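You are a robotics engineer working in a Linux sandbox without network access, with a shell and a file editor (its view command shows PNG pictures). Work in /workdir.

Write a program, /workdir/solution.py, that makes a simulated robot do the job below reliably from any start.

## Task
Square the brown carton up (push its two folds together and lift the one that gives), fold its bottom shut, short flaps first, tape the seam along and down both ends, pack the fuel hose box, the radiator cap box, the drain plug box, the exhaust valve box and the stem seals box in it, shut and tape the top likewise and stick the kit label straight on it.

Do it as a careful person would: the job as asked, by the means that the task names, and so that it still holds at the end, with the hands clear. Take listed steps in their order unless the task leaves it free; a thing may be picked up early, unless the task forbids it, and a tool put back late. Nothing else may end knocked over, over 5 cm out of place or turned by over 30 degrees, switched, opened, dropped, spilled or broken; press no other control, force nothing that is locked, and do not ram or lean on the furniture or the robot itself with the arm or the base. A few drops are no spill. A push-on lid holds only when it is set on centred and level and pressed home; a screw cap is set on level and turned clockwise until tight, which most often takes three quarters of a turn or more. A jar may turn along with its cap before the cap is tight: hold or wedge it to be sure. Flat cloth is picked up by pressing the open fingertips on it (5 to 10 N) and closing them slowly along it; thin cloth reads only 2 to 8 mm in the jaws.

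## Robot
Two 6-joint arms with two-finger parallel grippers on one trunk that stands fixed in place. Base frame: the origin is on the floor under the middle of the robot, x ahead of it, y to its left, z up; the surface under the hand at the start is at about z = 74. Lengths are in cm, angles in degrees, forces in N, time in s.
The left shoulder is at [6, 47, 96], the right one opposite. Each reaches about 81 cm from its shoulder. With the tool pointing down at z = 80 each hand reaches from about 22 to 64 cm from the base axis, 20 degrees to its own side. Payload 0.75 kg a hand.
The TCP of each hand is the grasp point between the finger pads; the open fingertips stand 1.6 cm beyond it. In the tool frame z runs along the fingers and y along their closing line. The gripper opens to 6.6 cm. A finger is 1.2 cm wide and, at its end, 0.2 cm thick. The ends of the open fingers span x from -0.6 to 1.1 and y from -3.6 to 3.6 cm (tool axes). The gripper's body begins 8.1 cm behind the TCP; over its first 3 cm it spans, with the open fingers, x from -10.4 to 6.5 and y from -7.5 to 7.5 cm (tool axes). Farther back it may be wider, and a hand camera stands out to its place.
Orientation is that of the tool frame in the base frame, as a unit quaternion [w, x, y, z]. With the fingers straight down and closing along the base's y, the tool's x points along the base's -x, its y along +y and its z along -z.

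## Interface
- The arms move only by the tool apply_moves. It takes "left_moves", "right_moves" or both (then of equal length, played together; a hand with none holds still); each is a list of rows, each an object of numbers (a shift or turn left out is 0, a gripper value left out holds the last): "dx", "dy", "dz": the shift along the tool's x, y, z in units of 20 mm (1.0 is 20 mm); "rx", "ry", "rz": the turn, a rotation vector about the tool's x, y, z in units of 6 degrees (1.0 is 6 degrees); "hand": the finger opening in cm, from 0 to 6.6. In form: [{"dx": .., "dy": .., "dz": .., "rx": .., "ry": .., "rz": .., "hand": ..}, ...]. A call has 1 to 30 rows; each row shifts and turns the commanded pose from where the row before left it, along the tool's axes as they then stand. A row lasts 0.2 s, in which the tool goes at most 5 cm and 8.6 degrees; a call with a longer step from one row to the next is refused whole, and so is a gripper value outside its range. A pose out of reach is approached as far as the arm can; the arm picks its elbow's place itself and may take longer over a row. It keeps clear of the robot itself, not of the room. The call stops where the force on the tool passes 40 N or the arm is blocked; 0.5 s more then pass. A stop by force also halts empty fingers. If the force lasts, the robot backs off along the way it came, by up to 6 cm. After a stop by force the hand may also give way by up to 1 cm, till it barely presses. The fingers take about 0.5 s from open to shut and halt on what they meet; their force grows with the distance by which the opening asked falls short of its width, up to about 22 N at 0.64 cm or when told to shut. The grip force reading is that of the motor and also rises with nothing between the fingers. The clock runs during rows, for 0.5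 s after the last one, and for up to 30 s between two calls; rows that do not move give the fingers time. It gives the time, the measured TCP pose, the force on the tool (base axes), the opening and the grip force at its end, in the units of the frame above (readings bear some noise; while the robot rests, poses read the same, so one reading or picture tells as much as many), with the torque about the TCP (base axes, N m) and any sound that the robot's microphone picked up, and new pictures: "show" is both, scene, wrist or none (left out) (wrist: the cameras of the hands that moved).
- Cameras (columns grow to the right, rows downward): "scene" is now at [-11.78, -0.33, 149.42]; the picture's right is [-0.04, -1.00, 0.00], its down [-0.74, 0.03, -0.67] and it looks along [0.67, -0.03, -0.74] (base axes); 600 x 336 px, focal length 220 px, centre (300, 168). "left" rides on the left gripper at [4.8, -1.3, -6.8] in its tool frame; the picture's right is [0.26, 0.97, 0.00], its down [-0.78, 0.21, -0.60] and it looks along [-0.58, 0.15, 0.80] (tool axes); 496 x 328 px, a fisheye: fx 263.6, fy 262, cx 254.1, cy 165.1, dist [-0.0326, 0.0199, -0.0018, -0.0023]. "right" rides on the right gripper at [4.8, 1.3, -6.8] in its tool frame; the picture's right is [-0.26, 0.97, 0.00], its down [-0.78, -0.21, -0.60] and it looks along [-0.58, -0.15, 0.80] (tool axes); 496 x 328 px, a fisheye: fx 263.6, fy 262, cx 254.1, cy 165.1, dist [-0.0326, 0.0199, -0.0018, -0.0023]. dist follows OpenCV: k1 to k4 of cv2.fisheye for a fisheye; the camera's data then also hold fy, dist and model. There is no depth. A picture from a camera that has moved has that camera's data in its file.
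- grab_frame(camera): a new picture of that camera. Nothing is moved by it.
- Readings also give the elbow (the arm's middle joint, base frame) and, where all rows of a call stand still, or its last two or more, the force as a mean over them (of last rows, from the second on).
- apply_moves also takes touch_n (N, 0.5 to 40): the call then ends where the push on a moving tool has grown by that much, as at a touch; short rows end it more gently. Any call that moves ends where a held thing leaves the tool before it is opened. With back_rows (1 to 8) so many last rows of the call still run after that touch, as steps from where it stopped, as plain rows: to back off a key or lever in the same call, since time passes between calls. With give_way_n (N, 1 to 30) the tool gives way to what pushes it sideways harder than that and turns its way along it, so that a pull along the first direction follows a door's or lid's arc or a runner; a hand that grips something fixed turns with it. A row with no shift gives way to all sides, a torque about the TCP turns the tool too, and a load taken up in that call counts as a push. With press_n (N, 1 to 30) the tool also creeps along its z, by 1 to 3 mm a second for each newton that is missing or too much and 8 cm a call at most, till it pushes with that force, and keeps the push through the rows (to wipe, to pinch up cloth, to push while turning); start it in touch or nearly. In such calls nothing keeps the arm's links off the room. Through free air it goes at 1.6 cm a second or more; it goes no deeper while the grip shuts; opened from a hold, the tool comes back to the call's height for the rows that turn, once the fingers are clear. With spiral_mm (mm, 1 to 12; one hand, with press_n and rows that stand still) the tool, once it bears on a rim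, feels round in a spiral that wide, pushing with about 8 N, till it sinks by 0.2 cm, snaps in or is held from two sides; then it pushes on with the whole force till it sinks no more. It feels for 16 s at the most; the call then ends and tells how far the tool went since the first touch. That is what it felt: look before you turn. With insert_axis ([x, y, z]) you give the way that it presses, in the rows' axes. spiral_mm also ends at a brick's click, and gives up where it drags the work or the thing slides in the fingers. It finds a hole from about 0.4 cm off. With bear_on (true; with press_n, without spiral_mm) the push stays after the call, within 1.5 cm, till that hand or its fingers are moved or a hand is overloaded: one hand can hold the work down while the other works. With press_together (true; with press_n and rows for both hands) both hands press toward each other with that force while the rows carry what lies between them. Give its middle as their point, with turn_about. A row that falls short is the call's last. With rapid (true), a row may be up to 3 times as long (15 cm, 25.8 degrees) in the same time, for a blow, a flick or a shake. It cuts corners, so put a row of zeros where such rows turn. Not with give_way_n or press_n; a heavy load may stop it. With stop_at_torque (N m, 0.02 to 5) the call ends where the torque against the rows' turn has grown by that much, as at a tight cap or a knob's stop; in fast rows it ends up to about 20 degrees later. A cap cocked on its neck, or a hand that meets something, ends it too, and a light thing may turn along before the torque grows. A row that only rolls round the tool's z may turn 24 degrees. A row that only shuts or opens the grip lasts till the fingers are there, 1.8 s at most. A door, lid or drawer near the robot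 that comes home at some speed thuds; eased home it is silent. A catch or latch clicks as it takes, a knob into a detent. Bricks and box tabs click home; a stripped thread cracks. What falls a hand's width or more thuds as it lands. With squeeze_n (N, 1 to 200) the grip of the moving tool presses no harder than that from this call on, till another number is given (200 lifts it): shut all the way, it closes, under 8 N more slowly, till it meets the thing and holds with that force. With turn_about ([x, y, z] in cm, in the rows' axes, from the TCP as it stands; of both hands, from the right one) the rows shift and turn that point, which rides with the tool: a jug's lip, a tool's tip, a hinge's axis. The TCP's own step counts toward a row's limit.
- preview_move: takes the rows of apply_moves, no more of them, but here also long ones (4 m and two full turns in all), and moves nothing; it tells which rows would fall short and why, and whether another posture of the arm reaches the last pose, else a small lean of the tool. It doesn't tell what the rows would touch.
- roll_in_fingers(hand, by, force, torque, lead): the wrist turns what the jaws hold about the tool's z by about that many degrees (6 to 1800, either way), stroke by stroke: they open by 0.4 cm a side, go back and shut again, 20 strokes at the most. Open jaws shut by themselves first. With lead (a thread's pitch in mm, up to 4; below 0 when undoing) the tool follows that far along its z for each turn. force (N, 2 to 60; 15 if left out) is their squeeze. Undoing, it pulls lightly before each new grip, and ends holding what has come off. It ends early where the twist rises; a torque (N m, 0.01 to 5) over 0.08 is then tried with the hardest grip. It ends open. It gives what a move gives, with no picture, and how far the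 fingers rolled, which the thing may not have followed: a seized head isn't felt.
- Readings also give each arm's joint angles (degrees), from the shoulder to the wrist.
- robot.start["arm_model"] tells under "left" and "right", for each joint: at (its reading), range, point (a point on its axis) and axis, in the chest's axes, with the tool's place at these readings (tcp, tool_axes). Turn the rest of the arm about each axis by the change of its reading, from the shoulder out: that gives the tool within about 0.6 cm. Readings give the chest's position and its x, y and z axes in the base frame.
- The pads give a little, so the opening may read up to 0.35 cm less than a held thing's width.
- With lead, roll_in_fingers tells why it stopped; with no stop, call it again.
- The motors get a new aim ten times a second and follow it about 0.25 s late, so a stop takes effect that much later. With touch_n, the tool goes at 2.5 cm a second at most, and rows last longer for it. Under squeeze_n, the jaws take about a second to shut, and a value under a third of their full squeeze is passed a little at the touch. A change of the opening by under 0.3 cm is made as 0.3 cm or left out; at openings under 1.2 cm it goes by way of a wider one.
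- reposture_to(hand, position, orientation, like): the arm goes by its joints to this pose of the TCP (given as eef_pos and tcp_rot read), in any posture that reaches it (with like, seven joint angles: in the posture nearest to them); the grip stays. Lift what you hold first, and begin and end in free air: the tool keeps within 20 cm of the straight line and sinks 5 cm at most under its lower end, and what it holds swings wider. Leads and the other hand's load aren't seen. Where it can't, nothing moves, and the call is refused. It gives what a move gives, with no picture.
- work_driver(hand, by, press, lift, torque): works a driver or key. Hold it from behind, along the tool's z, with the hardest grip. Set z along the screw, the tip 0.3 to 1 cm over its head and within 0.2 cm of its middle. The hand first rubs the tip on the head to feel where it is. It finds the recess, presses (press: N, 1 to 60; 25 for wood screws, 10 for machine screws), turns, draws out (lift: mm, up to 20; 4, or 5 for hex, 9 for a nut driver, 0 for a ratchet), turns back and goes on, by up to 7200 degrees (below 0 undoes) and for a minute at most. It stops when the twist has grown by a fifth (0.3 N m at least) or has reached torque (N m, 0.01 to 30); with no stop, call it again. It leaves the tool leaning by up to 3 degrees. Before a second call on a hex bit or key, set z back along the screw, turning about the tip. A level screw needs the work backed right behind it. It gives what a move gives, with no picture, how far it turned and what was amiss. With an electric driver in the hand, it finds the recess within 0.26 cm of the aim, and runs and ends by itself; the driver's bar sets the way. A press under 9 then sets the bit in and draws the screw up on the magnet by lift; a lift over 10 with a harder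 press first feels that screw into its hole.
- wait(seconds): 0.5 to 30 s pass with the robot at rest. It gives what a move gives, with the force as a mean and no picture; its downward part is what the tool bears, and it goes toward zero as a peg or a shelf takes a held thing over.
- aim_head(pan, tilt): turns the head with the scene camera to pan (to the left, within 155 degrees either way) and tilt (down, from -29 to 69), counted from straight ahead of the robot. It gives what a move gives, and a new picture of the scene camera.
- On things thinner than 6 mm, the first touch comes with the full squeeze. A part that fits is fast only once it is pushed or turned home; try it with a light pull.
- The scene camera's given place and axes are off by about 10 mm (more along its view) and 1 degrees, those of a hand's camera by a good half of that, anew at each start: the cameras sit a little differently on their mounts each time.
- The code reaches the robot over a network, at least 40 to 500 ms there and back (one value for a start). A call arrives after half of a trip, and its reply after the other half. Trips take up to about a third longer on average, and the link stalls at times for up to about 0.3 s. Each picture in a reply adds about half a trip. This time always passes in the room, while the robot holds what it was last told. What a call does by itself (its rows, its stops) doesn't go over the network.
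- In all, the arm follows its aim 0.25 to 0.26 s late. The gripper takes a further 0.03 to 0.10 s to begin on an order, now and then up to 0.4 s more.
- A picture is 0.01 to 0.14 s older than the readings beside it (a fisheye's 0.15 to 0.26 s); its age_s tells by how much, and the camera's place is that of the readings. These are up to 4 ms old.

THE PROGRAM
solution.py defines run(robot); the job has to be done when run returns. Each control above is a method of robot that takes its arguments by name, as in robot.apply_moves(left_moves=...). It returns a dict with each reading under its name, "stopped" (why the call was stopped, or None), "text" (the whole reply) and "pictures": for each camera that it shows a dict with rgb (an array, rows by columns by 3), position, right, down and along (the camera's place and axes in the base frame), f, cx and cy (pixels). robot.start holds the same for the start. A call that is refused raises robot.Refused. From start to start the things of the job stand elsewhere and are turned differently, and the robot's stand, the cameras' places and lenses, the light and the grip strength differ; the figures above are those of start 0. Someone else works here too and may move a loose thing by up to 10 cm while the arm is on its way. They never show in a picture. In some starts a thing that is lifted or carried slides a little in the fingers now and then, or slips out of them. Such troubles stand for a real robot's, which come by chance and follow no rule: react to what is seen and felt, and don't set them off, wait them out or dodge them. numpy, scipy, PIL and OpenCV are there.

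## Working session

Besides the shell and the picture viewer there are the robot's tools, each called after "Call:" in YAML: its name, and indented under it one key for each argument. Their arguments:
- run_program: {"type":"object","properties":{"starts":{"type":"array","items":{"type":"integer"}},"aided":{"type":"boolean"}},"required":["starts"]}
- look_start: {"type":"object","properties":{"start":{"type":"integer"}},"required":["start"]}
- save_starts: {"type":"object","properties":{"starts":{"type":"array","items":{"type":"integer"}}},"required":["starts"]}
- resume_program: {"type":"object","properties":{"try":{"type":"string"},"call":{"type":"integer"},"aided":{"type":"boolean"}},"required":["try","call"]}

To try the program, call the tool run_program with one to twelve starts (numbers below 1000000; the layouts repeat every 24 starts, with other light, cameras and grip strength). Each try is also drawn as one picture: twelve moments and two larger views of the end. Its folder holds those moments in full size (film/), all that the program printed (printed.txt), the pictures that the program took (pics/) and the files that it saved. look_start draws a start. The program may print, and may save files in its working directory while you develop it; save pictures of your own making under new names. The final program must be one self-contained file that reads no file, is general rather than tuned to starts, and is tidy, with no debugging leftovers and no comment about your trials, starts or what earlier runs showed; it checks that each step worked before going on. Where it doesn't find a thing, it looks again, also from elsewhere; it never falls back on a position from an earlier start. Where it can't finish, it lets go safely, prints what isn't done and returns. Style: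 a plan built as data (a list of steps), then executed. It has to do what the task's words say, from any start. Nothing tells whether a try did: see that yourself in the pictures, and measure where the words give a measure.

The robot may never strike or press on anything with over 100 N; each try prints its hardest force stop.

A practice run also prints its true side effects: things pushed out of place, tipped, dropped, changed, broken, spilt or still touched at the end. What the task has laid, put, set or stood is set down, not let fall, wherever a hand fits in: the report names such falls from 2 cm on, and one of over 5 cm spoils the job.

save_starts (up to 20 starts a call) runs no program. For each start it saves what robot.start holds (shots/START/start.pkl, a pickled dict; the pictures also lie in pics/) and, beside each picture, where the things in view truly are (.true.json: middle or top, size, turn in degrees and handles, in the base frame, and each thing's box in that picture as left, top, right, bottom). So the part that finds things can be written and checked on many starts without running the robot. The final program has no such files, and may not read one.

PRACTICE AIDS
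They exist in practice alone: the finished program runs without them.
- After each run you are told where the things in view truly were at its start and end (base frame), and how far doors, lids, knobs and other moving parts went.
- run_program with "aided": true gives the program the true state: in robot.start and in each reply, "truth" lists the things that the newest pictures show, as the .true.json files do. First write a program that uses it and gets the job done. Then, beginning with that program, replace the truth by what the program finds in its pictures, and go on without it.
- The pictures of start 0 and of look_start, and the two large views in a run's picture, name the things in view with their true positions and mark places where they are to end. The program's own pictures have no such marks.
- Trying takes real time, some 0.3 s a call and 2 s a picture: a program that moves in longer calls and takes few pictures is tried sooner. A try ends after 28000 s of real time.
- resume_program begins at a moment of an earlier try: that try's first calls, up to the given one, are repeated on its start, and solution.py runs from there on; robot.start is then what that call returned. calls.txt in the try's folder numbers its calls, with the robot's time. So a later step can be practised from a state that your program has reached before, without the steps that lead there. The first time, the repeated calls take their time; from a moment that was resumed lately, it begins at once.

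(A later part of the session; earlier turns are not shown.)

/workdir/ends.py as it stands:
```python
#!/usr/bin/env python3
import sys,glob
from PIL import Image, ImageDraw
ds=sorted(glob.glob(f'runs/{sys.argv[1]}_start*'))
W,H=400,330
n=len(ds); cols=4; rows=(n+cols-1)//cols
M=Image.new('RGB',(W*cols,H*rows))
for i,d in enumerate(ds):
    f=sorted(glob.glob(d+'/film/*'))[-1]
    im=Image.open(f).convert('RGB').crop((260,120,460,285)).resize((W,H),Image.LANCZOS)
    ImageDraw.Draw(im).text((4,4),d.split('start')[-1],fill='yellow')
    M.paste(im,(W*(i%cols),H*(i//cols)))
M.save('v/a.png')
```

View /workdir/v/a.png

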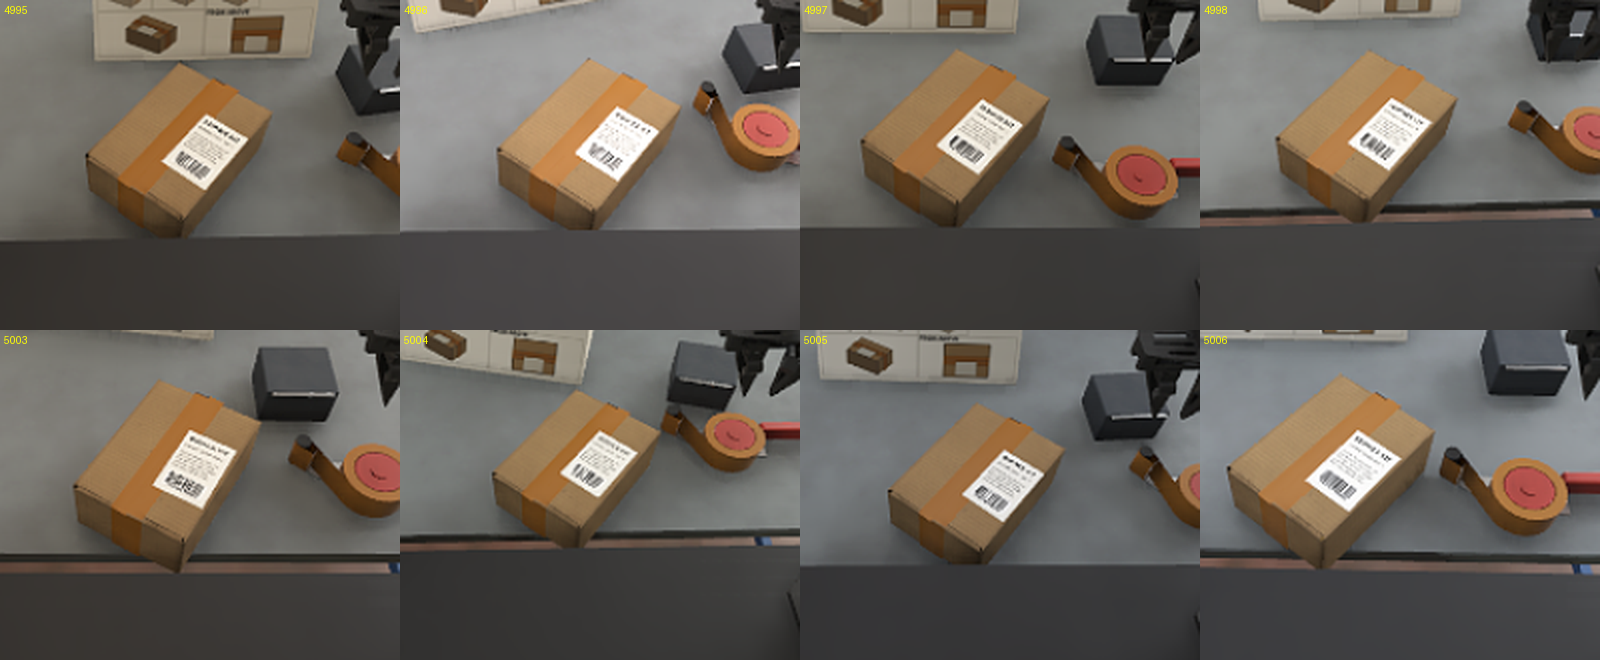

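Call:
run_program:
  starts: [5007,5008,5009,5010,5011,5012,5013,5014,5015,5024]

```text
start 5007: the program ran to its end; ended at 1247 s after 633 calls; force stops 0; side effects: none; picture: runs/136_start5007/film.png
truly, at the start (base frame, cm): brown carton middle [31.9, -1.6, 74.2], turned -90.0 degrees; fuel hose box middle [52.4, -8.0, 76.0], turned -119.0 degrees; brown carton inside top [27.4, -1.6, 82.8], turned -90.0 degrees; radiator cap box middle [38.8, 27.2, 76.0], turned -124.0 degrees; drain plug box middle [26.9, 20.0, 75.3], turned -76.0 degrees; exhaust valve box middle [62.4, 16.9, 75.4], turned -177.0 degrees; stem seals box middle [31.9, 42.4, 75.1], turned -74.0 degrees; kit label middle [42.2, -41.7, 81.5], turned -87.0 degrees; brown carton left wall middle [31.9, 1.9, 74.9], turned to 2.0 degrees (shut 90.0, open 0.0); brown carton left bottom flap middle [22.9, 1.8, 74.9], turned to 0.0 degrees (shut 90.0, open 0.0); brown carton front bottom flap middle [22.5, -1.7, 74.2], turned to 0.0 degrees (shut 90.0, open 0.0); brown carton back wall middle [32.0, -18.6, 75.2], turned to 178.0 degrees (shut 90.0, open 0.0); brown carton back bottom flap middle [22.6, -18.7, 75.2], turned to 0.0 degrees (shut 90.0, open 0.0); brown carton left top flap middle [40.9, 2.0, 74.9], turned to 0.0 degrees (shut 90.0, open 0.0); brown carton front top flap middle [41.3, -1.6, 74.2], turned to 0.0 degrees (shut 90.0, open 0.0); brown carton back top flap middle [41.4, -18.5, 75.2], turned to 0.0 degrees (shut 90.0, open 0.0)
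truly, at the end (base frame, cm): brown carton middle [41.2, -2.6, 79.2], turned -42.0 degrees; fuel hose box middle [33.7, -9.1, 76.5], turned 49.0 degrees; brown carton inside top [35.4, -9.0, 74.8], turned -42.0 degrees; radiator cap box middle [29.0, -5.0, 79.3], turned -132.0 degrees; drain plug box middle [29.3, -4.9, 76.0], turned 48.0 degrees; exhaust valve box middle [37.1, -11.7, 76.0], turned -132.0 degrees; stem seals box middle [34.1, -9.5, 79.6], turned 48.0 degrees; kit label middle [32.6, -12.8, 84.5], turned -133.0 degrees; brown carton back top flap middle [32.9, -12.6, 84.3], turned to 89.9 degrees (shut 90.0, open 0.0); brown carton right top flap middle [41.4, -14.6, 83.5], turned to 95.8 degrees (shut 90.0, open 0.0); brown carton back wall middle [30.0, -15.9, 79.2], turned to 91.9 degrees (shut 90.0, open 0.0); label feeder middle [44.8, -41.5, 77.7], turned -87.0 degrees; red tape gun middle [30.5, -51.2, 76.9], turned 90.0 degrees; brown carton right wall middle [44.7, -17.4, 79.2], turned to 88.1 degrees (shut 90.0, open 0.0); brown carton front top flap middle [38.3, -5.8, 84.3], turned to 90.2 degrees (shut 90.0, open 0.0); brown carton left top flap middle [29.9, -3.9, 83.9], turned to 89.9 degrees (shut 90.0, open 0.0)
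truly, parts that move: brown carton left wall turns from 90 (shut) to 0 (open) degrees: 2 at the start, 2 to 110.5 on the way, 88.1 at the end; brown carton left bottom flap turns from 90 (shut) to 0 (open) degrees: 0 at the start, -11.3 to 162.2 on the way, 89.7 at the end; brown carton front bottom flap turns from 90 (shut) to 0 (open) degrees: 0 at the start, -1.5 to 90.5 on the way, 90 at the end; brown carton back wall turns from 90 (shut) to 0 (open) degrees: 178 at the start, 69.5 to 178 on the way, 91.9 at the end; brown carton back bottom flap turns from 90 (shut) to 0 (open) degrees: 0 at the start, -5.3 to 90.5 on the way, 90 at the end; brown carton left top flap turns from 90 (shut) to 0 (open) degrees: 0 at the start, -66.2 to 95.1 on the way, 89.9 at the end; brown carton front top flap turns from 90 (shut) to 0 (open) degrees: 0 at the start, -54.6 to 90.3 on the way, 90.2 at the end; brown carton back top flap turns from 90 (shut) to 0 (open) degrees: 0 at the start, -61.7 to 90.5 on the way, 89.9 at the end
Trouble trying to make room for the carton: the held thing slipped out.
The job is done.

start 5008: the program ran to its end; ended at 1417 s after 607 calls; force stops 0; side effects: none; picture: runs/136_start5008/film.png
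truly, at the start (base frame, cm): brown carton middle [46.1, 12.9, 74.2], turned -82.0 degrees; fuel hose box middle [61.7, 32.5, 76.0], turned -132.0 degrees; brown carton inside top [41.7, 12.3, 82.8], turned -82.0 degrees; radiator cap box middle [50.1, 36.3, 76.0], turned 50.0 degrees; drain plug box middle [35.1, 42.2, 75.3], turned 53.0 degrees; exhaust valve box middle [66.1, 18.0, 75.4], turned 93.0 degrees; stem seals box middle [60.7, 49.8, 75.1], turned -5.0 degrees; kit label middle [46.5, -22.8, 81.5], turned -85.0 degrees; brown carton back bottom flap middle [39.1, -5.2, 75.2], turned to 0.0 degrees (shut 90.0, open 0.0); brown carton front bottom flap middle [36.8, 11.7, 74.2], turned to 0.0 degrees (shut 90.0, open 0.0); brown carton left bottom flap middle [36.7, 15.2, 74.9], turned to 0.0 degrees (shut 90.0, open 0.0); brown carton back wall middle [48.4, -3.9, 75.2], turned to 178.0 degrees (shut 90.0, open 0.0); brown carton left wall middle [45.6, 16.4, 74.9], turned to 2.0 degrees (shut 90.0, open 0.0); label feeder middle [49.1, -22.6, 77.7], turned -85.0 degrees; brown carton left top flap middle [54.5, 17.7, 74.9], turned to 0.0 degrees (shut 90.0, open 0.0); brown carton back top flap middle [57.7, -2.6, 75.2], turned to 0.0 degrees (shut 90.0, open 0.0)
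truly, at the end (base frame, cm): brown carton middle [40.2, 6.8, 79.2], turned -29.0 degrees; fuel hose box middle [34.6, -1.2, 76.5], turned -119.0 degrees; brown carton inside top [36.0, -0.7, 74.8], turned -29.0 degrees; radiator cap box middle [29.2, 2.0, 79.3], turned 61.0 degrees; drain plug box middle [29.4, 1.8, 76.0], turned 62.0 degrees; exhaust valve box middle [38.3, -3.4, 76.0], turned 62.0 degrees; stem seals box middle [35.1, -1.5, 79.6], turned 61.0 degrees; kit label middle [33.8, -4.6, 84.5], turned -120.0 degrees; red tape gun middle [35.1, -36.7, 76.9], turned 91.0 degrees; label feeder middle [49.1, -22.6, 77.7], turned -85.0 degrees; brown carton back top flap middle [34.4, -4.8, 84.3], turned to 90.2 degrees (shut 90.0, open 0.0); brown carton back wall middle [32.2, -8.6, 79.2], turned to 92.1 degrees (shut 90.0, open 0.0); brown carton left top flap middle [29.4, 3.1, 83.9], turned to 89.9 degrees (shut 90.0, open 0.0); brown carton right top flap middle [43.1, -4.9, 83.3], turned to 98.6 degrees (shut 90.0, open 0.0); brown carton front top flap middle [38.1, 3.1, 84.3], turned to 90.2 degrees (shut 90.0, open 0.0); brown carton left wall middle [25.6, 5.0, 79.2], turned to 87.9 degrees (shut 90.0, open 0.0)
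truly, parts that move: brown carton back bottom flap turns from 90 (shut) to 0 (open) degrees: 0 at the start, -5.1 to 90.5 on the way, 90 at the end; brown carton front bottom flap turns from 90 (shut) to 0 (open) degrees: 0 at the start, -1.5 to 90.5 on the way, 90 at the end; brown carton left bottom flap turns from 90 (shut) to 0 (open) degrees: 0 at the start, -10.3 to 165.4 on the way, 89.7 at the end; brown carton back wall turns from 90 (shut) to 0 (open) degrees: 178 at the start, 69.5 to 178 on the way, 92.1 at the end; brown carton left wall turns from 90 (shut) to 0 (open) degrees: 2 at the start, 2 to 110.5 on the way, 87.9 at the end; brown carton left top flap turns from 90 (shut) to 0 (open) degrees: 0 at the start, -67 to 95 on the way, 89.9 at the end; brown carton back top flap turns from 90 (shut) to 0 (open) degrees: 0 at the start, -59.7 to 90.5 on the way, 90.2 at the end; brown carton front top flap turns from 90 (shut) to 0 (open) degrees: 0 at the start, -63.5 to 90.3 on the way, 90.2 at the end
Trouble trying to pack the drain plug box: the held thing slipped out.
The job is done.

start 5009: the program ran to its end; ended at 1043 s after 556 calls; force stops 0; side effects: none; picture: runs/136_start5009/film.png
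truly, at the start (base frame, cm): brown carton middle [43.5, 8.5, 74.2], turned -90.0 degrees; fuel hose box middle [51.4, 30.1, 76.0], turned 20.0 degrees; brown carton inside top [39.0, 8.5, 82.8], turned -90.0 degrees; radiator cap box middle [38.2, 49.3, 76.0], turned 33.0 degrees; drain plug box middle [32.3, 27.0, 75.3], turned 145.0 degrees; exhaust valve box middle [54.2, 45.5, 75.4], turned -31.0 degrees; stem seals box middle [42.6, 40.5, 75.1], turned 1.0 degrees; kit label middle [58.5, -40.5, 81.5], turned -90.0 degrees; brown carton front bottom flap middle [34.1, 8.5, 74.2], turned to 0.0 degrees (shut 90.0, open 0.0); brown carton back bottom flap middle [34.1, -8.5, 75.2], turned to 0.0 degrees (shut 90.0, open 0.0); brown carton left bottom flap middle [34.5, 12.0, 74.9], turned to 0.0 degrees (shut 90.0, open 0.0); brown carton back wall middle [43.5, -8.5, 75.2], turned to 178.0 degrees (shut 90.0, open 0.0); brown carton left wall middle [43.5, 12.0, 74.9], turned to 2.0 degrees (shut 90.0, open 0.0); brown carton front top flap middle [52.9, 8.5, 74.2], turned to 0.0 degrees (shut 90.0, open 0.0); brown carton left top flap middle [52.5, 12.0, 74.9], turned to 0.0 degrees (shut 90.0, open 0.0); brown carton back top flap middle [52.9, -8.5, 75.2], turned to 0.0 degrees (shut 90.0, open 0.0)
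truly, at the end (base frame, cm): brown carton middle [40.3, -1.2, 79.2], turned -41.0 degrees; fuel hose box middle [33.3, -7.9, 76.5], turned 50.0 degrees; brown carton inside top [34.7, -7.8, 74.8], turned -41.0 degrees; radiator cap box middle [28.5, -4.1, 79.3], turned 49.0 degrees; drain plug box middle [28.9, -3.8, 76.0], turned -131.0 degrees; exhaust valve box middle [36.5, -10.8, 76.0], turned 50.0 degrees; stem seals box middle [33.7, -8.4, 79.6], turned 49.0 degrees; kit label middle [31.7, -11.1, 84.5], turned -132.0 degrees; red tape gun middle [34.1, -40.1, 76.9], turned 90.0 degrees; brown carton back top flap middle [32.3, -11.5, 84.3], turned to 90.2 degrees (shut 90.0, open 0.0); brown carton right top flap middle [40.8, -13.2, 83.5], turned to 95.8 degrees (shut 90.0, open 0.0); brown carton back wall middle [29.4, -14.8, 79.2], turned to 91.9 degrees (shut 90.0, open 0.0); brown carton right wall middle [44.1, -15.9, 79.2], turned to 88.1 degrees (shut 90.0, open 0.0); brown carton front top flap middle [37.5, -4.5, 84.3], turned to 90.2 degrees (shut 90.0, open 0.0); brown carton left top flap middle [29.0, -2.8, 83.9], turned to 90.0 degrees (shut 90.0, open 0.0); brown carton back bottom flap middle [32.3, -11.5, 74.2], turned to 90.0 degrees (shut 90.0, open 0.0)
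truly, parts that move: brown carton front bottom flap turns from 90 (shut) to 0 (open) degrees: 0 at the start, -1.5 to 90.5 on the way, 90 at the end; brown carton back bottom flap turns from 90 (shut) to 0 (open) degrees: 0 at the start, -4.5 to 90.4 on the way, 90 at the end; brown carton left bottom flap turns from 90 (shut) to 0 (open) degrees: 0 at the start, -10.8 to 166.1 on the way, 89.7 at the end; brown carton back wall turns from 90 (shut) to 0 (open) degrees: 178 at the start, 67.2 to 178 on the way, 91.9 at the end; brown carton left wall turns from 90 (shut) to 0 (open) degrees: 2 at the start, 2 to 112.8 on the way, 88.1 at the end; brown carton front top flap turns from 90 (shut) to 0 (open) degrees: 0 at the start, -57.6 to 90.3 on the way, 90.2 at the end; brown carton left top flap turns from 90 (shut) to 0 (open) degrees: 0 at the start, -65.9 to 95.9 on the way, 90 at the end; brown carton back top flap turns from 90 (shut) to 0 (open) degrees: 0 at the start, -61.6 to 90.4 on the way, 90.2 at the end
The job is done.

start 5010: the program ran to its end; ended at 1157 s after 563 calls; force stops 0; side effects: none; picture: runs/136_start5010/film.png
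truly, at the start (base frame, cm): brown carton middle [42.1, -4.1, 74.2], turned -102.0 degrees; fuel hose box middle [41.8, 16.7, 76.0], turned -81.0 degrees; brown carton inside top [37.7, -3.1, 82.8], turned -102.0 degrees; radiator cap box middle [42.1, 41.9, 76.0], turned -43.0 degrees; drain plug box middle [29.7, 20.1, 75.3], turned -92.0 degrees; exhaust valve box middle [61.1, 29.2, 75.4], turned 88.0 degrees; stem seals box middle [42.6, 29.2, 75.1], turned 171.0 degrees; kit label middle [61.6, -45.8, 81.5], turned -77.0 degrees; brown carton back bottom flap middle [29.3, -18.7, 75.2], turned to 0.0 degrees (shut 90.0, open 0.0); brown carton back wall middle [38.4, -20.7, 75.2], turned to 178.0 degrees (shut 90.0, open 0.0); brown carton front bottom flap middle [32.9, -2.1, 74.2], turned to 0.0 degrees (shut 90.0, open 0.0); brown carton left bottom flap middle [34.0, 1.3, 74.9], turned to 0.0 degrees (shut 90.0, open 0.0); brown carton left wall middle [42.8, -0.6, 74.9], turned to 2.0 degrees (shut 90.0, open 0.0); brown carton back top flap middle [47.6, -22.7, 75.2], turned to 0.0 degrees (shut 90.0, open 0.0); brown carton front top flap middle [51.2, -6.1, 74.2], turned to 0.0 degrees (shut 90.0, open 0.0); brown carton left top flap middle [51.6, -2.5, 74.9], turned to 0.0 degrees (shut 90.0, open 0.0)
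truly, at the end (base frame, cm): brown carton middle [40.6, -1.9, 79.2], turned -38.0 degrees; fuel hose box middle [33.9, -9.1, 76.5], turned 51.0 degrees; brown carton inside top [35.3, -8.7, 74.8], turned -38.0 degrees; radiator cap box middle [28.9, -5.0, 79.3], turned 51.0 degrees; drain plug box middle [29.1, -5.3, 76.0], turned -130.0 degrees; exhaust valve box middle [37.1, -11.8, 76.0], turned 52.0 degrees; stem seals box middle [34.3, -9.1, 79.6], turned -129.0 degrees; kit label middle [32.0, -11.7, 84.5], turned -126.0 degrees; brown carton back top flap middle [32.9, -12.5, 84.3], turned to 90.0 degrees (shut 90.0, open 0.0); brown carton right top flap middle [41.6, -13.8, 83.3], turned to 97.6 degrees (shut 90.0, open 0.0); brown carton back wall middle [30.3, -15.9, 79.2], turned to 91.7 degrees (shut 90.0, open 0.0); red tape gun middle [39.5, -49.6, 76.9], turned 100.0 degrees; brown carton right wall middle [45.0, -16.4, 79.2], turned to 88.3 degrees (shut 90.0, open 0.0); brown carton front top flap middle [38.0, -5.3, 84.3], turned to 90.2 degrees (shut 90.0, open 0.0); brown carton left top flap middle [29.3, -3.9, 83.9], turned to 89.9 degrees (shut 90.0, open 0.0); brown carton back bottom flap middle [32.9, -12.5, 74.2], turned to 90.0 degrees (shut 90.0, open 0.0)
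truly, parts that move: brown carton back bottom flap turns from 90 (shut) to 0 (open) degrees: 0 at the start, -4.9 to 90.5 on the way, 90 at the end; brown carton back wall turns from 90 (shut) to 0 (open) degrees: 178 at the start, 65.5 to 178 on the way, 91.7 at the end; brown carton front bottom flap turns from 90 (shut) to 0 (open) degrees: 0 at the start, -4.3 to 90.6 on the way, 90 at the end; brown carton left bottom flap turns from 90 (shut) to 0 (open) degrees: 0 at the start, -11.2 to 166.5 on the way, 89.7 at the end; brown carton left wall turns from 90 (shut) to 0 (open) degrees: 2 at the start, 2 to 114.4 on the way, 88.3 at the end; brown carton back top flap turns from 90 (shut) to 0 (open) degrees: 0 at the start, -63 to 90.5 on the way, 90 at the end; brown carton front top flap turns from 90 (shut) to 0 (open) degrees: 0 at the start, -55.4 to 90.3 on the way, 90.2 at the end; brown carton left top flap turns from 90 (shut) to 0 (open) degrees: 0 at the start, -65.1 to 96.5 on the way, 89.9 at the end
The job is done.

start 5011: the program ran to its end; ended at 1191 s after 580 calls; force stops 0; side effects: none; picture: runs/136_start5011/film.png
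truly, at the start (base frame, cm): brown carton middle [38.5, 8.5, 74.2], turned -90.0 degrees; fuel hose box middle [59.1, 12.4, 76.0], turned -95.0 degrees; brown carton inside top [34.0, 8.5, 82.8], turned -90.0 degrees; radiator cap box middle [26.0, 41.9, 76.0], turned 32.0 degrees; drain plug box middle [25.0, 30.6, 75.3], turned 110.0 degrees; exhaust valve box middle [56.1, 35.8, 75.4], turned 62.0 degrees; stem seals box middle [45.3, 49.1, 75.1], turned -178.0 degrees; kit label middle [53.5, -40.5, 81.5], turned -90.0 degrees; brown carton back bottom flap middle [29.1, -8.5, 75.2], turned to 0.0 degrees (shut 90.0, open 0.0); brown carton back wall middle [38.5, -8.5, 75.2], turned to 178.0 degrees (shut 90.0, open 0.0); brown carton front bottom flap middle [29.1, 8.5, 74.2], turned to 0.0 degrees (shut 90.0, open 0.0); brown carton left wall middle [38.5, 12.0, 74.9], turned to 2.0 degrees (shut 90.0, open 0.0); brown carton left bottom flap middle [29.5, 12.0, 74.9], turned to 0.0 degrees (shut 90.0, open 0.0); brown carton left top flap middle [47.5, 12.0, 74.9], turned to 0.0 degrees (shut 90.0, open 0.0); brown carton back top flap middle [47.9, -8.5, 75.2], turned to 0.0 degrees (shut 90.0, open 0.0); brown carton front top flap middle [47.9, 8.5, 74.2], turned to 0.0 degrees (shut 90.0, open 0.0)
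truly, at the end (base frame, cm): brown carton middle [40.5, -1.0, 79.2], turned -39.0 degrees; fuel hose box middle [33.3, -8.3, 76.5], turned -128.0 degrees; brown carton inside top [35.0, -7.7, 74.8], turned -39.0 degrees; radiator cap box middle [28.5, -4.3, 79.3], turned 51.0 degrees; drain plug box middle [28.5, -4.1, 76.0], turned 50.0 degrees; exhaust valve box middle [36.9, -10.7, 76.0], turned 51.0 degrees; stem seals box middle [33.9, -8.4, 79.6], turned -129.0 degrees; kit label middle [31.9, -11.0, 84.5], turned -130.0 degrees; red tape gun middle [30.3, -40.0, 76.9], turned 94.0 degrees; brown carton back top flap middle [32.7, -11.4, 84.3], turned to 90.1 degrees (shut 90.0, open 0.0); brown carton right top flap middle [41.2, -13.0, 83.9], turned to 90.0 degrees (shut 90.0, open 0.0); brown carton back wall middle [29.9, -14.8, 79.2], turned to 92.1 degrees (shut 90.0, open 0.0); brown carton right wall middle [44.6, -15.6, 79.2], turned to 87.9 degrees (shut 90.0, open 0.0); brown carton front top flap middle [37.7, -4.3, 84.3], turned to 90.2 degrees (shut 90.0, open 0.0); brown carton left top flap middle [29.2, -2.8, 83.9], turned to 89.9 degrees (shut 90.0, open 0.0); brown carton back bottom flap middle [32.7, -11.4, 74.2], turned to 90.0 degrees (shut 90.0, open 0.0)
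truly, parts that move: brown carton back bottom flap turns from 90 (shut) to 0 (open) degrees: 0 at the start, -6.1 to 90.3 on the way, 90 at the end; brown carton back wall turns from 90 (shut) to 0 (open) degrees: 178 at the start, 66.3 to 178 on the way, 92.1 at the end; brown carton front bottom flap turns from 90 (shut) to 0 (open) degrees: 0 at the start, -1.5 to 90.3 on the way, 90 at the end; brown carton left wall turns from 90 (shut) to 0 (open) degrees: 2 at the start, 2 to 113.7 on the way, 87.9 at the end; brown carton left bottom flap turns from 90 (shut) to 0 (open) degrees: 0 at the start, -11 to 160.9 on the way, 89.7 at the end; brown carton left top flap turns from 90 (shut) to 0 (open) degrees: 0 at the start, -64.1 to 94.9 on the way, 89.9 at the end; brown carton back top flap turns from 90 (shut) to 0 (open) degrees: 0 at the start, -58.4 to 90.3 on the way, 90.1 at the end; brown carton front top flap turns from 90 (shut) to 0 (open) degrees: 0 at the start, -59.1 to 90.3 on the way, 90.2 at the end
The job is done.

start 5012: the program ran to its end; ended at 1014 s after 550 calls; force stops 0; side effects: none; picture: runs/136_start5012/film.png
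truly, at the start (base frame, cm): brown carton middle [43.5, 8.5, 74.2], turned -90.0 degrees; fuel hose box middle [58.3, 41.1, 76.0], turned -84.0 degrees; brown carton inside top [39.0, 8.5, 82.8], turned -90.0 degrees; radiator cap box middle [31.4, 44.1, 76.0], turned 81.0 degrees; drain plug box middle [37.1, 30.8, 75.3], turned -90.0 degrees; exhaust valve box middle [55.1, 27.4, 75.4], turned -110.0 degrees; stem seals box middle [48.8, 39.6, 75.1], turned 108.0 degrees; kit label middle [58.5, -40.5, 81.5], turned -90.0 degrees; brown carton back bottom flap middle [34.1, -8.5, 75.2], turned to 0.0 degrees (shut 90.0, open 0.0); brown carton back wall middle [43.5, -8.5, 75.2], turned to 178.0 degrees (shut 90.0, open 0.0); brown carton front bottom flap middle [34.1, 8.5, 74.2], turned to 0.0 degrees (shut 90.0, open 0.0); brown carton left bottom flap middle [34.5, 12.0, 74.9], turned to 0.0 degrees (shut 90.0, open 0.0); brown carton left wall middle [43.5, 12.0, 74.9], turned to 2.0 degrees (shut 90.0, open 0.0); brown carton back top flap middle [52.9, -8.5, 75.2], turned to 0.0 degrees (shut 90.0, open 0.0); brown carton front top flap middle [52.9, 8.5, 74.2], turned to 0.0 degrees (shut 90.0, open 0.0); brown carton left top flap middle [52.5, 12.0, 74.9], turned to 0.0 degrees (shut 90.0, open 0.0)
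truly, at the end (base frame, cm): brown carton middle [40.2, -1.1, 79.2], turned -39.0 degrees; fuel hose box middle [33.1, -7.9, 76.5], turned 51.0 degrees; brown carton inside top [34.7, -7.8, 74.8], turned -39.0 degrees; radiator cap box middle [28.3, -3.9, 79.3], turned 50.0 degrees; drain plug box middle [28.3, -4.3, 76.0], turned -131.0 degrees; exhaust valve box middle [36.6, -10.4, 76.0], turned -131.0 degrees; stem seals box middle [33.7, -7.9, 79.6], turned -130.0 degrees; kit label middle [31.6, -10.8, 84.5], turned -127.0 degrees; red tape gun middle [34.4, -40.0, 76.9], turned 90.0 degrees; brown carton back top flap middle [32.2, -11.4, 84.3], turned to 90.2 degrees (shut 90.0, open 0.0); brown carton right top flap middle [40.8, -13.0, 83.9], turned to 89.9 degrees (shut 90.0, open 0.0); brown carton back wall middle [29.4, -14.8, 79.2], turned to 91.4 degrees (shut 90.0, open 0.0); brown carton right wall middle [44.2, -15.7, 79.2], turned to 88.6 degrees (shut 90.0, open 0.0); brown carton front top flap middle [37.4, -4.5, 84.3], turned to 90.2 degrees (shut 90.0, open 0.0); brown carton left top flap middle [28.8, -2.9, 83.9], turned to 89.9 degrees (shut 90.0, open 0.0); brown carton back bottom flap middle [32.2, -11.4, 74.2], turned to 90.0 degrees (shut 90.0, open 0.0)
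truly, parts that move: brown carton back bottom flap turns from 90 (shut) to 0 (open) degrees: 0 at the start, -6.1 to 90.5 on the way, 90 at the end; brown carton back wall turns from 90 (shut) to 0 (open) degrees: 178 at the start, 67.3 to 178 on the way, 91.4 at the end; brown carton front bottom flap turns from 90 (shut) to 0 (open) degrees: 0 at the start, -1.5 to 90.5 on the way, 90 at the end; brown carton left bottom flap turns from 90 (shut) to 0 (open) degrees: 0 at the start, -10.6 to 165 on the way, 89.7 at the end; brown carton left wall turns from 90 (shut) to 0 (open) degrees: 2 at the start, 2 to 112.7 on the way, 88.6 at the end; brown carton back top flap turns from 90 (shut) to 0 (open) degrees: 0 at the start, -60.2 to 90.3 on the way, 90.2 at the end; brown carton front top flap turns from 90 (shut) to 0 (open) degrees: 0 at the start, -59.2 to 90.3 on the way, 90.2 at the end; brown carton left top flap turns from 90 (shut) to 0 (open) degrees: 0 at the start, -63.2 to 95.3 on the way, 89.9 at the end
The job is done.

start 5013: the program ran to its end; ended at 1100 s after 565 calls; force stops 0; side effects: none; picture: runs/136_start5013/film.png
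truly, at the start (base frame, cm): fuel hose box middle [45.6, 19.8, 76.0], turned -154.0 degrees; brown carton inside top [39.0, -1.5, 82.8], turned -90.0 degrees; radiator cap box middle [30.4, 32.7, 76.0], turned 104.0 degrees; drain plug box middle [31.7, 22.5, 75.3], turned 98.0 degrees; exhaust valve box middle [36.3, 44.2, 75.4], turned -66.0 degrees; stem seals box middle [43.3, 29.1, 75.1], turned 179.0 degrees; kit label middle [63.8, -50.9, 81.5], turned -53.0 degrees; brown carton left bottom flap middle [34.5, 2.0, 74.9], turned to 0.0 degrees (shut 90.0, open 0.0); brown carton front bottom flap middle [34.1, -1.5, 74.2], turned to 0.0 degrees (shut 90.0, open 0.0); brown carton back bottom flap middle [34.1, -18.5, 75.2], turned to 0.0 degrees (shut 90.0, open 0.0); brown carton left wall middle [43.5, 2.0, 74.9], turned to 2.0 degrees (shut 90.0, open 0.0); brown carton back wall middle [43.5, -18.5, 75.2], turned to 178.0 degrees (shut 90.0, open 0.0); brown carton left top flap middle [52.5, 2.0, 74.9], turned to 0.0 degrees (shut 90.0, open 0.0); brown carton front top flap middle [52.9, -1.5, 74.2], turned to 0.0 degrees (shut 90.0, open 0.0); brown carton back top flap middle [52.9, -18.5, 75.2], turned to 0.0 degrees (shut 90.0, open 0.0)
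truly, at the end (base frame, cm): brown carton middle [40.3, -2.6, 79.2], turned -39.0 degrees; fuel hose box middle [33.3, -9.7, 76.5], turned -129.0 degrees; brown carton inside top [34.8, -9.3, 74.8], turned -39.0 degrees; radiator cap box middle [28.4, -5.6, 79.3], turned 50.0 degrees; drain plug box middle [28.4, -5.9, 76.0], turned 50.0 degrees; exhaust valve box middle [36.7, -12.4, 76.0], turned 52.0 degrees; stem seals box middle [34.0, -9.8, 79.6], turned -129.0 degrees; kit label middle [32.2, -12.5, 84.5], turned -129.0 degrees; brown carton back top flap middle [32.4, -13.0, 84.3], turned to 90.2 degrees (shut 90.0, open 0.0); brown carton right top flap middle [41.0, -14.6, 83.9], turned to 90.0 degrees (shut 90.0, open 0.0); brown carton back wall middle [29.7, -16.4, 79.2], turned to 91.8 degrees (shut 90.0, open 0.0); red tape gun middle [41.2, -46.1, 76.9], turned 114.0 degrees; brown carton right wall middle [44.4, -17.2, 79.2], turned to 88.2 degrees (shut 90.0, open 0.0); brown carton front top flap middle [37.6, -6.0, 84.3], turned to 90.2 degrees (shut 90.0, open 0.0); brown carton left top flap middle [29.0, -4.4, 83.9], turned to 89.9 degrees (shut 90.0, open 0.0); brown carton back bottom flap middle [32.4, -13.0, 74.2], turned to 90.0 degrees (shut 90.0, open 0.0)
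truly, parts that move: brown carton left bottom flap turns from 90 (shut) to 0 (open) degrees: 0 at the start, -10.7 to 161.8 on the way, 89.7 at the end; brown carton front bottom flap turns from 90 (shut) to 0 (open) degrees: 0 at the start, -1.4 to 90.3 on the way, 90 at the end; brown carton back bottom flap turns from 90 (shut) to 0 (open) degrees: 0 at the start, -6.3 to 90.3 on the way, 90 at the end; brown carton left wall turns from 90 (shut) to 0 (open) degrees: 2 at the start, 2 to 110.3 on the way, 88.2 at the end; brown carton back wall turns from 90 (shut) to 0 (open) degrees: 178 at the start, 69.7 to 178 on the way, 91.8 at the end; brown carton left top flap turns from 90 (shut) to 0 (open) degrees: 0 at the start, -64.7 to 95.4 on the way, 89.9 at the end; brown carton front top flap turns from 90 (shut) to 0 (open) degrees: 0 at the start, -56.2 to 90.3 on the way, 90.2 at the end; brown carton back top flap turns from 90 (shut) to 0 (open) degrees: 0 at the start, -56.9 to 90.3 on the way, 90.2 at the end
The job is done.

start 5014: the program ran to its end; ended at 1405 s after 601 calls; force stops 0; side effects: none; picture: runs/136_start5014/film.png
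truly, at the start (base frame, cm): brown carton middle [34.9, 6.9, 74.2], turned -87.0 degrees; fuel hose box middle [40.6, 29.9, 76.0], turned -16.0 degrees; brown carton inside top [30.4, 6.7, 82.8], turned -87.0 degrees; radiator cap box middle [28.9, 42.6, 76.0], turned 129.0 degrees; drain plug box middle [24.7, 26.2, 75.3], turned 45.0 degrees; exhaust valve box middle [56.6, 7.4, 75.4], turned 91.0 degrees; stem seals box middle [54.6, 30.6, 75.1], turned -123.0 degrees; kit label middle [62.5, -35.3, 81.5], turned -115.0 degrees; brown carton back wall middle [35.8, -10.0, 75.2], turned to 178.0 degrees (shut 90.0, open 0.0); brown carton left wall middle [34.7, 10.4, 74.9], turned to 2.0 degrees (shut 90.0, open 0.0); brown carton back top flap middle [45.2, -9.5, 75.2], turned to 0.0 degrees (shut 90.0, open 0.0); brown carton back bottom flap middle [26.5, -10.6, 75.2], turned to 0.0 degrees (shut 90.0, open 0.0); brown carton front top flap middle [44.2, 7.5, 74.2], turned to 0.0 degrees (shut 90.0, open 0.0); brown carton front bottom flap middle [25.5, 6.4, 74.2], turned to 0.0 degrees (shut 90.0, open 0.0); brown carton left top flap middle [43.7, 10.9, 74.9], turned to 0.0 degrees (shut 90.0, open 0.0); brown carton left bottom flap middle [25.7, 9.9, 74.9], turned to 0.0 degrees (shut 90.0, open 0.0)
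truly, at the end (base frame, cm): brown carton middle [40.4, -1.8, 79.2], turned -38.0 degrees; fuel hose box middle [33.5, -9.2, 76.5], turned 52.0 degrees; brown carton inside top [35.0, -8.6, 74.8], turned -38.0 degrees; radiator cap box middle [28.5, -5.2, 79.3], turned -131.0 degrees; drain plug box middle [28.9, -5.2, 76.0], turned 50.0 degrees; exhaust valve box middle [36.7, -11.5, 76.0], turned -128.0 degrees; stem seals box middle [33.8, -9.5, 79.6], turned -129.0 degrees; kit label middle [31.9, -11.7, 84.5], turned -126.0 degrees; brown carton back top flap middle [32.8, -12.4, 84.3], turned to 90.0 degrees (shut 90.0, open 0.0); brown carton right top flap middle [41.3, -13.7, 83.9], turned to 90.2 degrees (shut 90.0, open 0.0); brown carton back wall middle [30.1, -15.8, 79.2], turned to 92.1 degrees (shut 90.0, open 0.0); red tape gun middle [35.1, -47.2, 76.9], turned 98.0 degrees; brown carton right wall middle [44.8, -16.3, 79.2], turned to 87.9 degrees (shut 90.0, open 0.0); brown carton front top flap middle [37.7, -5.2, 84.3], turned to 90.2 degrees (shut 90.0, open 0.0); brown carton left top flap middle [29.1, -3.8, 83.9], turned to 89.9 degrees (shut 90.0, open 0.0); brown carton back bottom flap middle [32.8, -12.4, 74.2], turned to 90.0 degrees (shut 90.0, open 0.0)
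truly, parts that move: brown carton back wall turns from 90 (shut) to 0 (open) degrees: 178 at the start, 69.8 to 178 on the way, 92.1 at the end; brown carton left wall turns from 90 (shut) to 0 (open) degrees: 2 at the start, 2 to 110.2 on the way, 87.9 at the end; brown carton back top flap turns from 90 (shut) to 0 (open) degrees: 0 at the start, -62.6 to 90.3 on the way, 90 at the end; brown carton back bottom flap turns from 90 (shut) to 0 (open) degrees: 0 at the start, -5.1 to 90.3 on the way, 90 at the end; brown carton front top flap turns from 90 (shut) to 0 (open) degrees: 0 at the start, -56.2 to 90.3 on the way, 90.2 at the end; brown carton front bottom flap turns from 90 (shut) to 0 (open) degrees: 0 at the start, -2.8 to 90.3 on the way, 90 at the end; brown carton left top flap turns from 90 (shut) to 0 (open) degrees: 0 at the start, -65.9 to 95.5 on the way, 89.9 at the end; brown carton left bottom flap turns from 90 (shut) to 0 (open) degrees: 0 at the start, -10.8 to 161.3 on the way, 89.7 at the end
The job is done.

start 5015: the program ran to its end; ended at 1307 s after 664 calls; force stops 0; side effects: none; picture: runs/136_start5015/film.png
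truly, at the start (base frame, cm): brown carton middle [31.6, 13.2, 74.2], turned -80.0 degrees; fuel hose box middle [39.7, 31.8, 76.0], turned -177.0 degrees; brown carton inside top [27.2, 12.4, 82.8], turned -80.0 degrees; radiator cap box middle [43.3, 39.6, 76.0], turned -22.0 degrees; drain plug box middle [30.8, 42.0, 75.3], turned 29.0 degrees; exhaust valve box middle [50.9, 14.6, 75.4], turned -79.0 degrees; stem seals box middle [26.5, 31.2, 75.1], turned -96.0 degrees; kit label middle [43.4, -32.4, 81.5], turned -65.0 degrees; label feeder middle [45.8, -31.3, 77.7], turned -65.0 degrees; red tape gun middle [30.0, -34.6, 76.9], turned 90.0 degrees; brown carton left wall middle [31.1, 16.6, 74.9], turned to 2.0 degrees (shut 90.0, open 0.0); brown carton left top flap middle [39.9, 18.1, 74.9], turned to 0.0 degrees (shut 90.0, open 0.0); brown carton left bottom flap middle [22.2, 15.2, 74.9], turned to 0.0 degrees (shut 90.0, open 0.0); brown carton front top flap middle [40.9, 14.7, 74.2], turned to 0.0 degrees (shut 90.0, open 0.0); brown carton front bottom flap middle [22.4, 11.6, 74.2], turned to 0.0 degrees (shut 90.0, open 0.0)
truly, at the end (base frame, cm): brown carton middle [41.3, 4.6, 79.2], turned -42.0 degrees; fuel hose box middle [33.8, -2.4, 76.5], turned -132.0 degrees; brown carton inside top [35.5, -1.8, 74.8], turned -42.0 degrees; radiator cap box middle [29.1, 2.0, 79.3], turned 49.0 degrees; drain plug box middle [29.5, 1.7, 76.0], turned 48.0 degrees; exhaust valve box middle [37.1, -5.1, 76.0], turned -131.0 degrees; stem seals box middle [34.1, -2.8, 79.6], turned -132.0 degrees; kit label middle [32.2, -5.4, 84.5], turned -133.0 degrees; red tape gun middle [30.3, -34.2, 76.9], turned 90.0 degrees; label feeder middle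 [45.8, -31.3, 77.7], turned -65.0 degrees; brown carton back top flap middle [33.0, -5.5, 84.3], turned to 90.0 degrees (shut 90.0, open 0.0); brown carton right top flap middle [41.5, -7.4, 83.7], turned to 92.9 degrees (shut 90.0, open 0.0); brown carton back wall middle [30.2, -8.7, 79.2], turned to 92.2 degrees (shut 90.0, open 0.0); brown carton right wall middle [44.8, -10.2, 79.2], turned to 87.8 degrees (shut 90.0, open 0.0); brown carton left top flap middle [29.9, 3.3, 83.9], turned to 89.9 degrees (shut 90.0, open 0.0); brown carton left wall middle [26.6, 6.1, 79.2], turned to 87.8 degrees (shut 90.0, open 0.0)
truly, parts that move: brown carton left wall turns from 90 (shut) to 0 (open) degrees: 2 at the start, 2 to 109 on the way, 87.8 at the end; brown carton left top flap turns from 90 (shut) to 0 (open) degrees: 0 at the start, -66.1 to 96.2 on the way, 89.9 at the end; brown carton left bottom flap turns from 90 (shut) to 0 (open) degrees: 0 at the start, -10.6 to 164.2 on the way, 89.7 at the end; brown carton front top flap turns from 90 (shut) to 0 (open) degrees: 0 at the start, -62.8 to 90.3 on the way, 90.2 at the end; brown carton front bottom flap turns from 90 (shut) to 0 (open) degrees: 0 at the start, -2.9 to 90.6 on the way, 90 at the end; brown carton right wall turns from 90 (shut) to 0 (open) degrees: 2 at the start, 2 to 109 on the way, 87.8 at the end; brown carton back wall turns from 90 (shut) to 0 (open) degrees: 178 at the start, 71 to 178 on the way, 92.2 at the end; brown carton back bottom flap turns from 90 (shut) to 0 (open) degrees: 0 at the start, -5.1 to 90.7 on the way, 90 at the end
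Trouble trying to shut and tape its top: a move was stopped: stopped in row 23 (right hand): the arm was blocked; the commanded pose is now the measured one.
Trouble trying to shut and tape its top: a move was stopped: stopped in row 23 (right hand): the arm was blocked; the commanded pose is now the measured one.
Trouble trying to shut and tape its top: a move was stopped: stopped in row 20 (right hand): the arm was blocked; the commanded pose is now the measured one.
Trouble trying to shut and tape its top: a move was stopped: stopped in row 20 (right hand): the arm was blocked; the commanded pose is now the measured one.
Trouble trying to shut and tape its top: a move was stopped: stopped in row 20 (right hand): the arm was blocked; the commanded pose is now the measured one.
The job is done.

start 5024: the program ran to its end; ended at 1163 s after 613 calls; force stops 0; side effects: none; picture: runs/136_start5024/film.png
truly, at the start (base frame, cm): brown carton middle [47.9, 1.1, 74.2], turned -89.0 degrees; fuel hose box middle [54.7, 47.5, 76.0], turned -164.0 degrees; brown carton inside top [43.4, 1.0, 82.8], turned -89.0 degrees; radiator cap box middle [38.3, 34.1, 76.0], turned 63.0 degrees; drain plug box middle [39.3, 20.2, 75.3], turned -126.0 degrees; exhaust valve box middle [64.4, 30.7, 75.4], turned 114.0 degrees; stem seals box middle [68.0, 14.7, 75.1], turned -94.0 degrees; kit label middle [59.8, -43.7, 81.5], turned -95.0 degrees; brown carton back bottom flap middle [38.8, -16.1, 75.2], turned to 0.0 degrees (shut 90.0, open 0.0); brown carton front bottom flap middle [38.5, 0.9, 74.2], turned to 0.0 degrees (shut 90.0, open 0.0); brown carton back wall middle [48.2, -15.9, 75.2], turned to 178.0 degrees (shut 90.0, open 0.0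); brown carton left bottom flap middle [38.8, 4.5, 74.9], turned to 0.0 degrees (shut 90.0, open 0.0); brown carton left wall middle [47.8, 4.6, 74.9], turned to 2.0 degrees (shut 90.0, open 0.0); brown carton back top flap middle [57.6, -15.7, 75.2], turned to 0.0 degrees (shut 90.0, open 0.0); brown carton front top flap middle [57.3, 1.3, 74.2], turned to 0.0 degrees (shut 90.0, open 0.0); brown carton left top flap middle [56.8, 4.8, 74.9], turned to 0.0 degrees (shut 90.0, open 0.0)
truly, at the end (base frame, cm): brown carton middle [40.7, -2.2, 79.2], turned -38.0 degrees; fuel hose box middle [33.7, -9.3, 76.3], turned -128.0 degrees; brown carton inside top [35.3, -9.0, 74.8], turned -38.0 degrees; radiator cap box middle [28.8, -5.3, 79.3], turned 53.0 degrees; drain plug box middle [29.1, -5.6, 76.0], turned 52.0 degrees; exhaust valve box middle [37.9, -12.2, 76.1], turned -128.0 degrees; stem seals box middle [34.0, -9.3, 79.4], turned 52.0 degrees; kit label middle [31.9, -12.2, 84.5], turned -126.0 degrees; brown carton back top flap middle [32.8, -12.6, 84.3], turned to 90.2 degrees (shut 90.0, open 0.0); brown carton right top flap middle [41.5, -14.0, 83.9], turned to 89.9 degrees (shut 90.0, open 0.0); brown carton back wall middle [30.1, -16.0, 79.2], turned to 91.0 degrees (shut 90.0, open 0.0); brown carton right wall middle [44.9, -16.7, 79.2], turned to 89.0 degrees (shut 90.0, open 0.0); red tape gun middle [43.6, -48.5, 76.9], turned 94.0 degrees; brown carton front top flap middle [38.0, -5.6, 84.3], turned to 90.2 degrees (shut 90.0, open 0.0); brown carton left top flap middle [29.2, -4.2, 83.9], turned to 89.9 degrees (shut 90.0, open 0.0); brown carton back bottom flap middle [32.8, -12.6, 74.2], turned to 90.0 degrees (shut 90.0, open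 0.0)
truly, parts that move: brown carton back bottom flap turns from 90 (shut) to 0 (open) degrees: 0 at the start, -4.8 to 90.6 on the way, 90 at the end; brown carton front bottom flap turns from 90 (shut) to 0 (open) degrees: 0 at the start, -1.5 to 90.5 on the way, 90 at the end; brown carton back wall turns from 90 (shut) to 0 (open) degrees: 178 at the start, 66.3 to 178 on the way, 91 at the end; brown carton left bottom flap turns from 90 (shut) to 0 (open) degrees: 0 at the start, -9.7 to 164.2 on the way, 89.7 at the end; brown carton left wall turns from 90 (shut) to 0 (open) degrees: 2 at the start, 2 to 113.7 on the way, 89 at the end; brown carton back top flap turns from 90 (shut) to 0 (open) degrees: 0 at the start, -59.5 to 90.3 on the way, 90.2 at the end; brown carton front top flap turns from 90 (shut) to 0 (open) degrees: 0 at the start, -59.9 to 90.3 on the way, 90.2 at the end; brown carton left top flap turns from 90 (shut) to 0 (open) degrees: 0 at the start, -61.5 to 96.1 on the way, 89.9 at the end
The job is done.
```

```bash
cd /workdir && cp final.py src_131/final_136.py && ./ends.py 136 && grep -n -i "block" runs/136_start5015/calls.txt | cut -c1-260
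```

```text
(no output)
```

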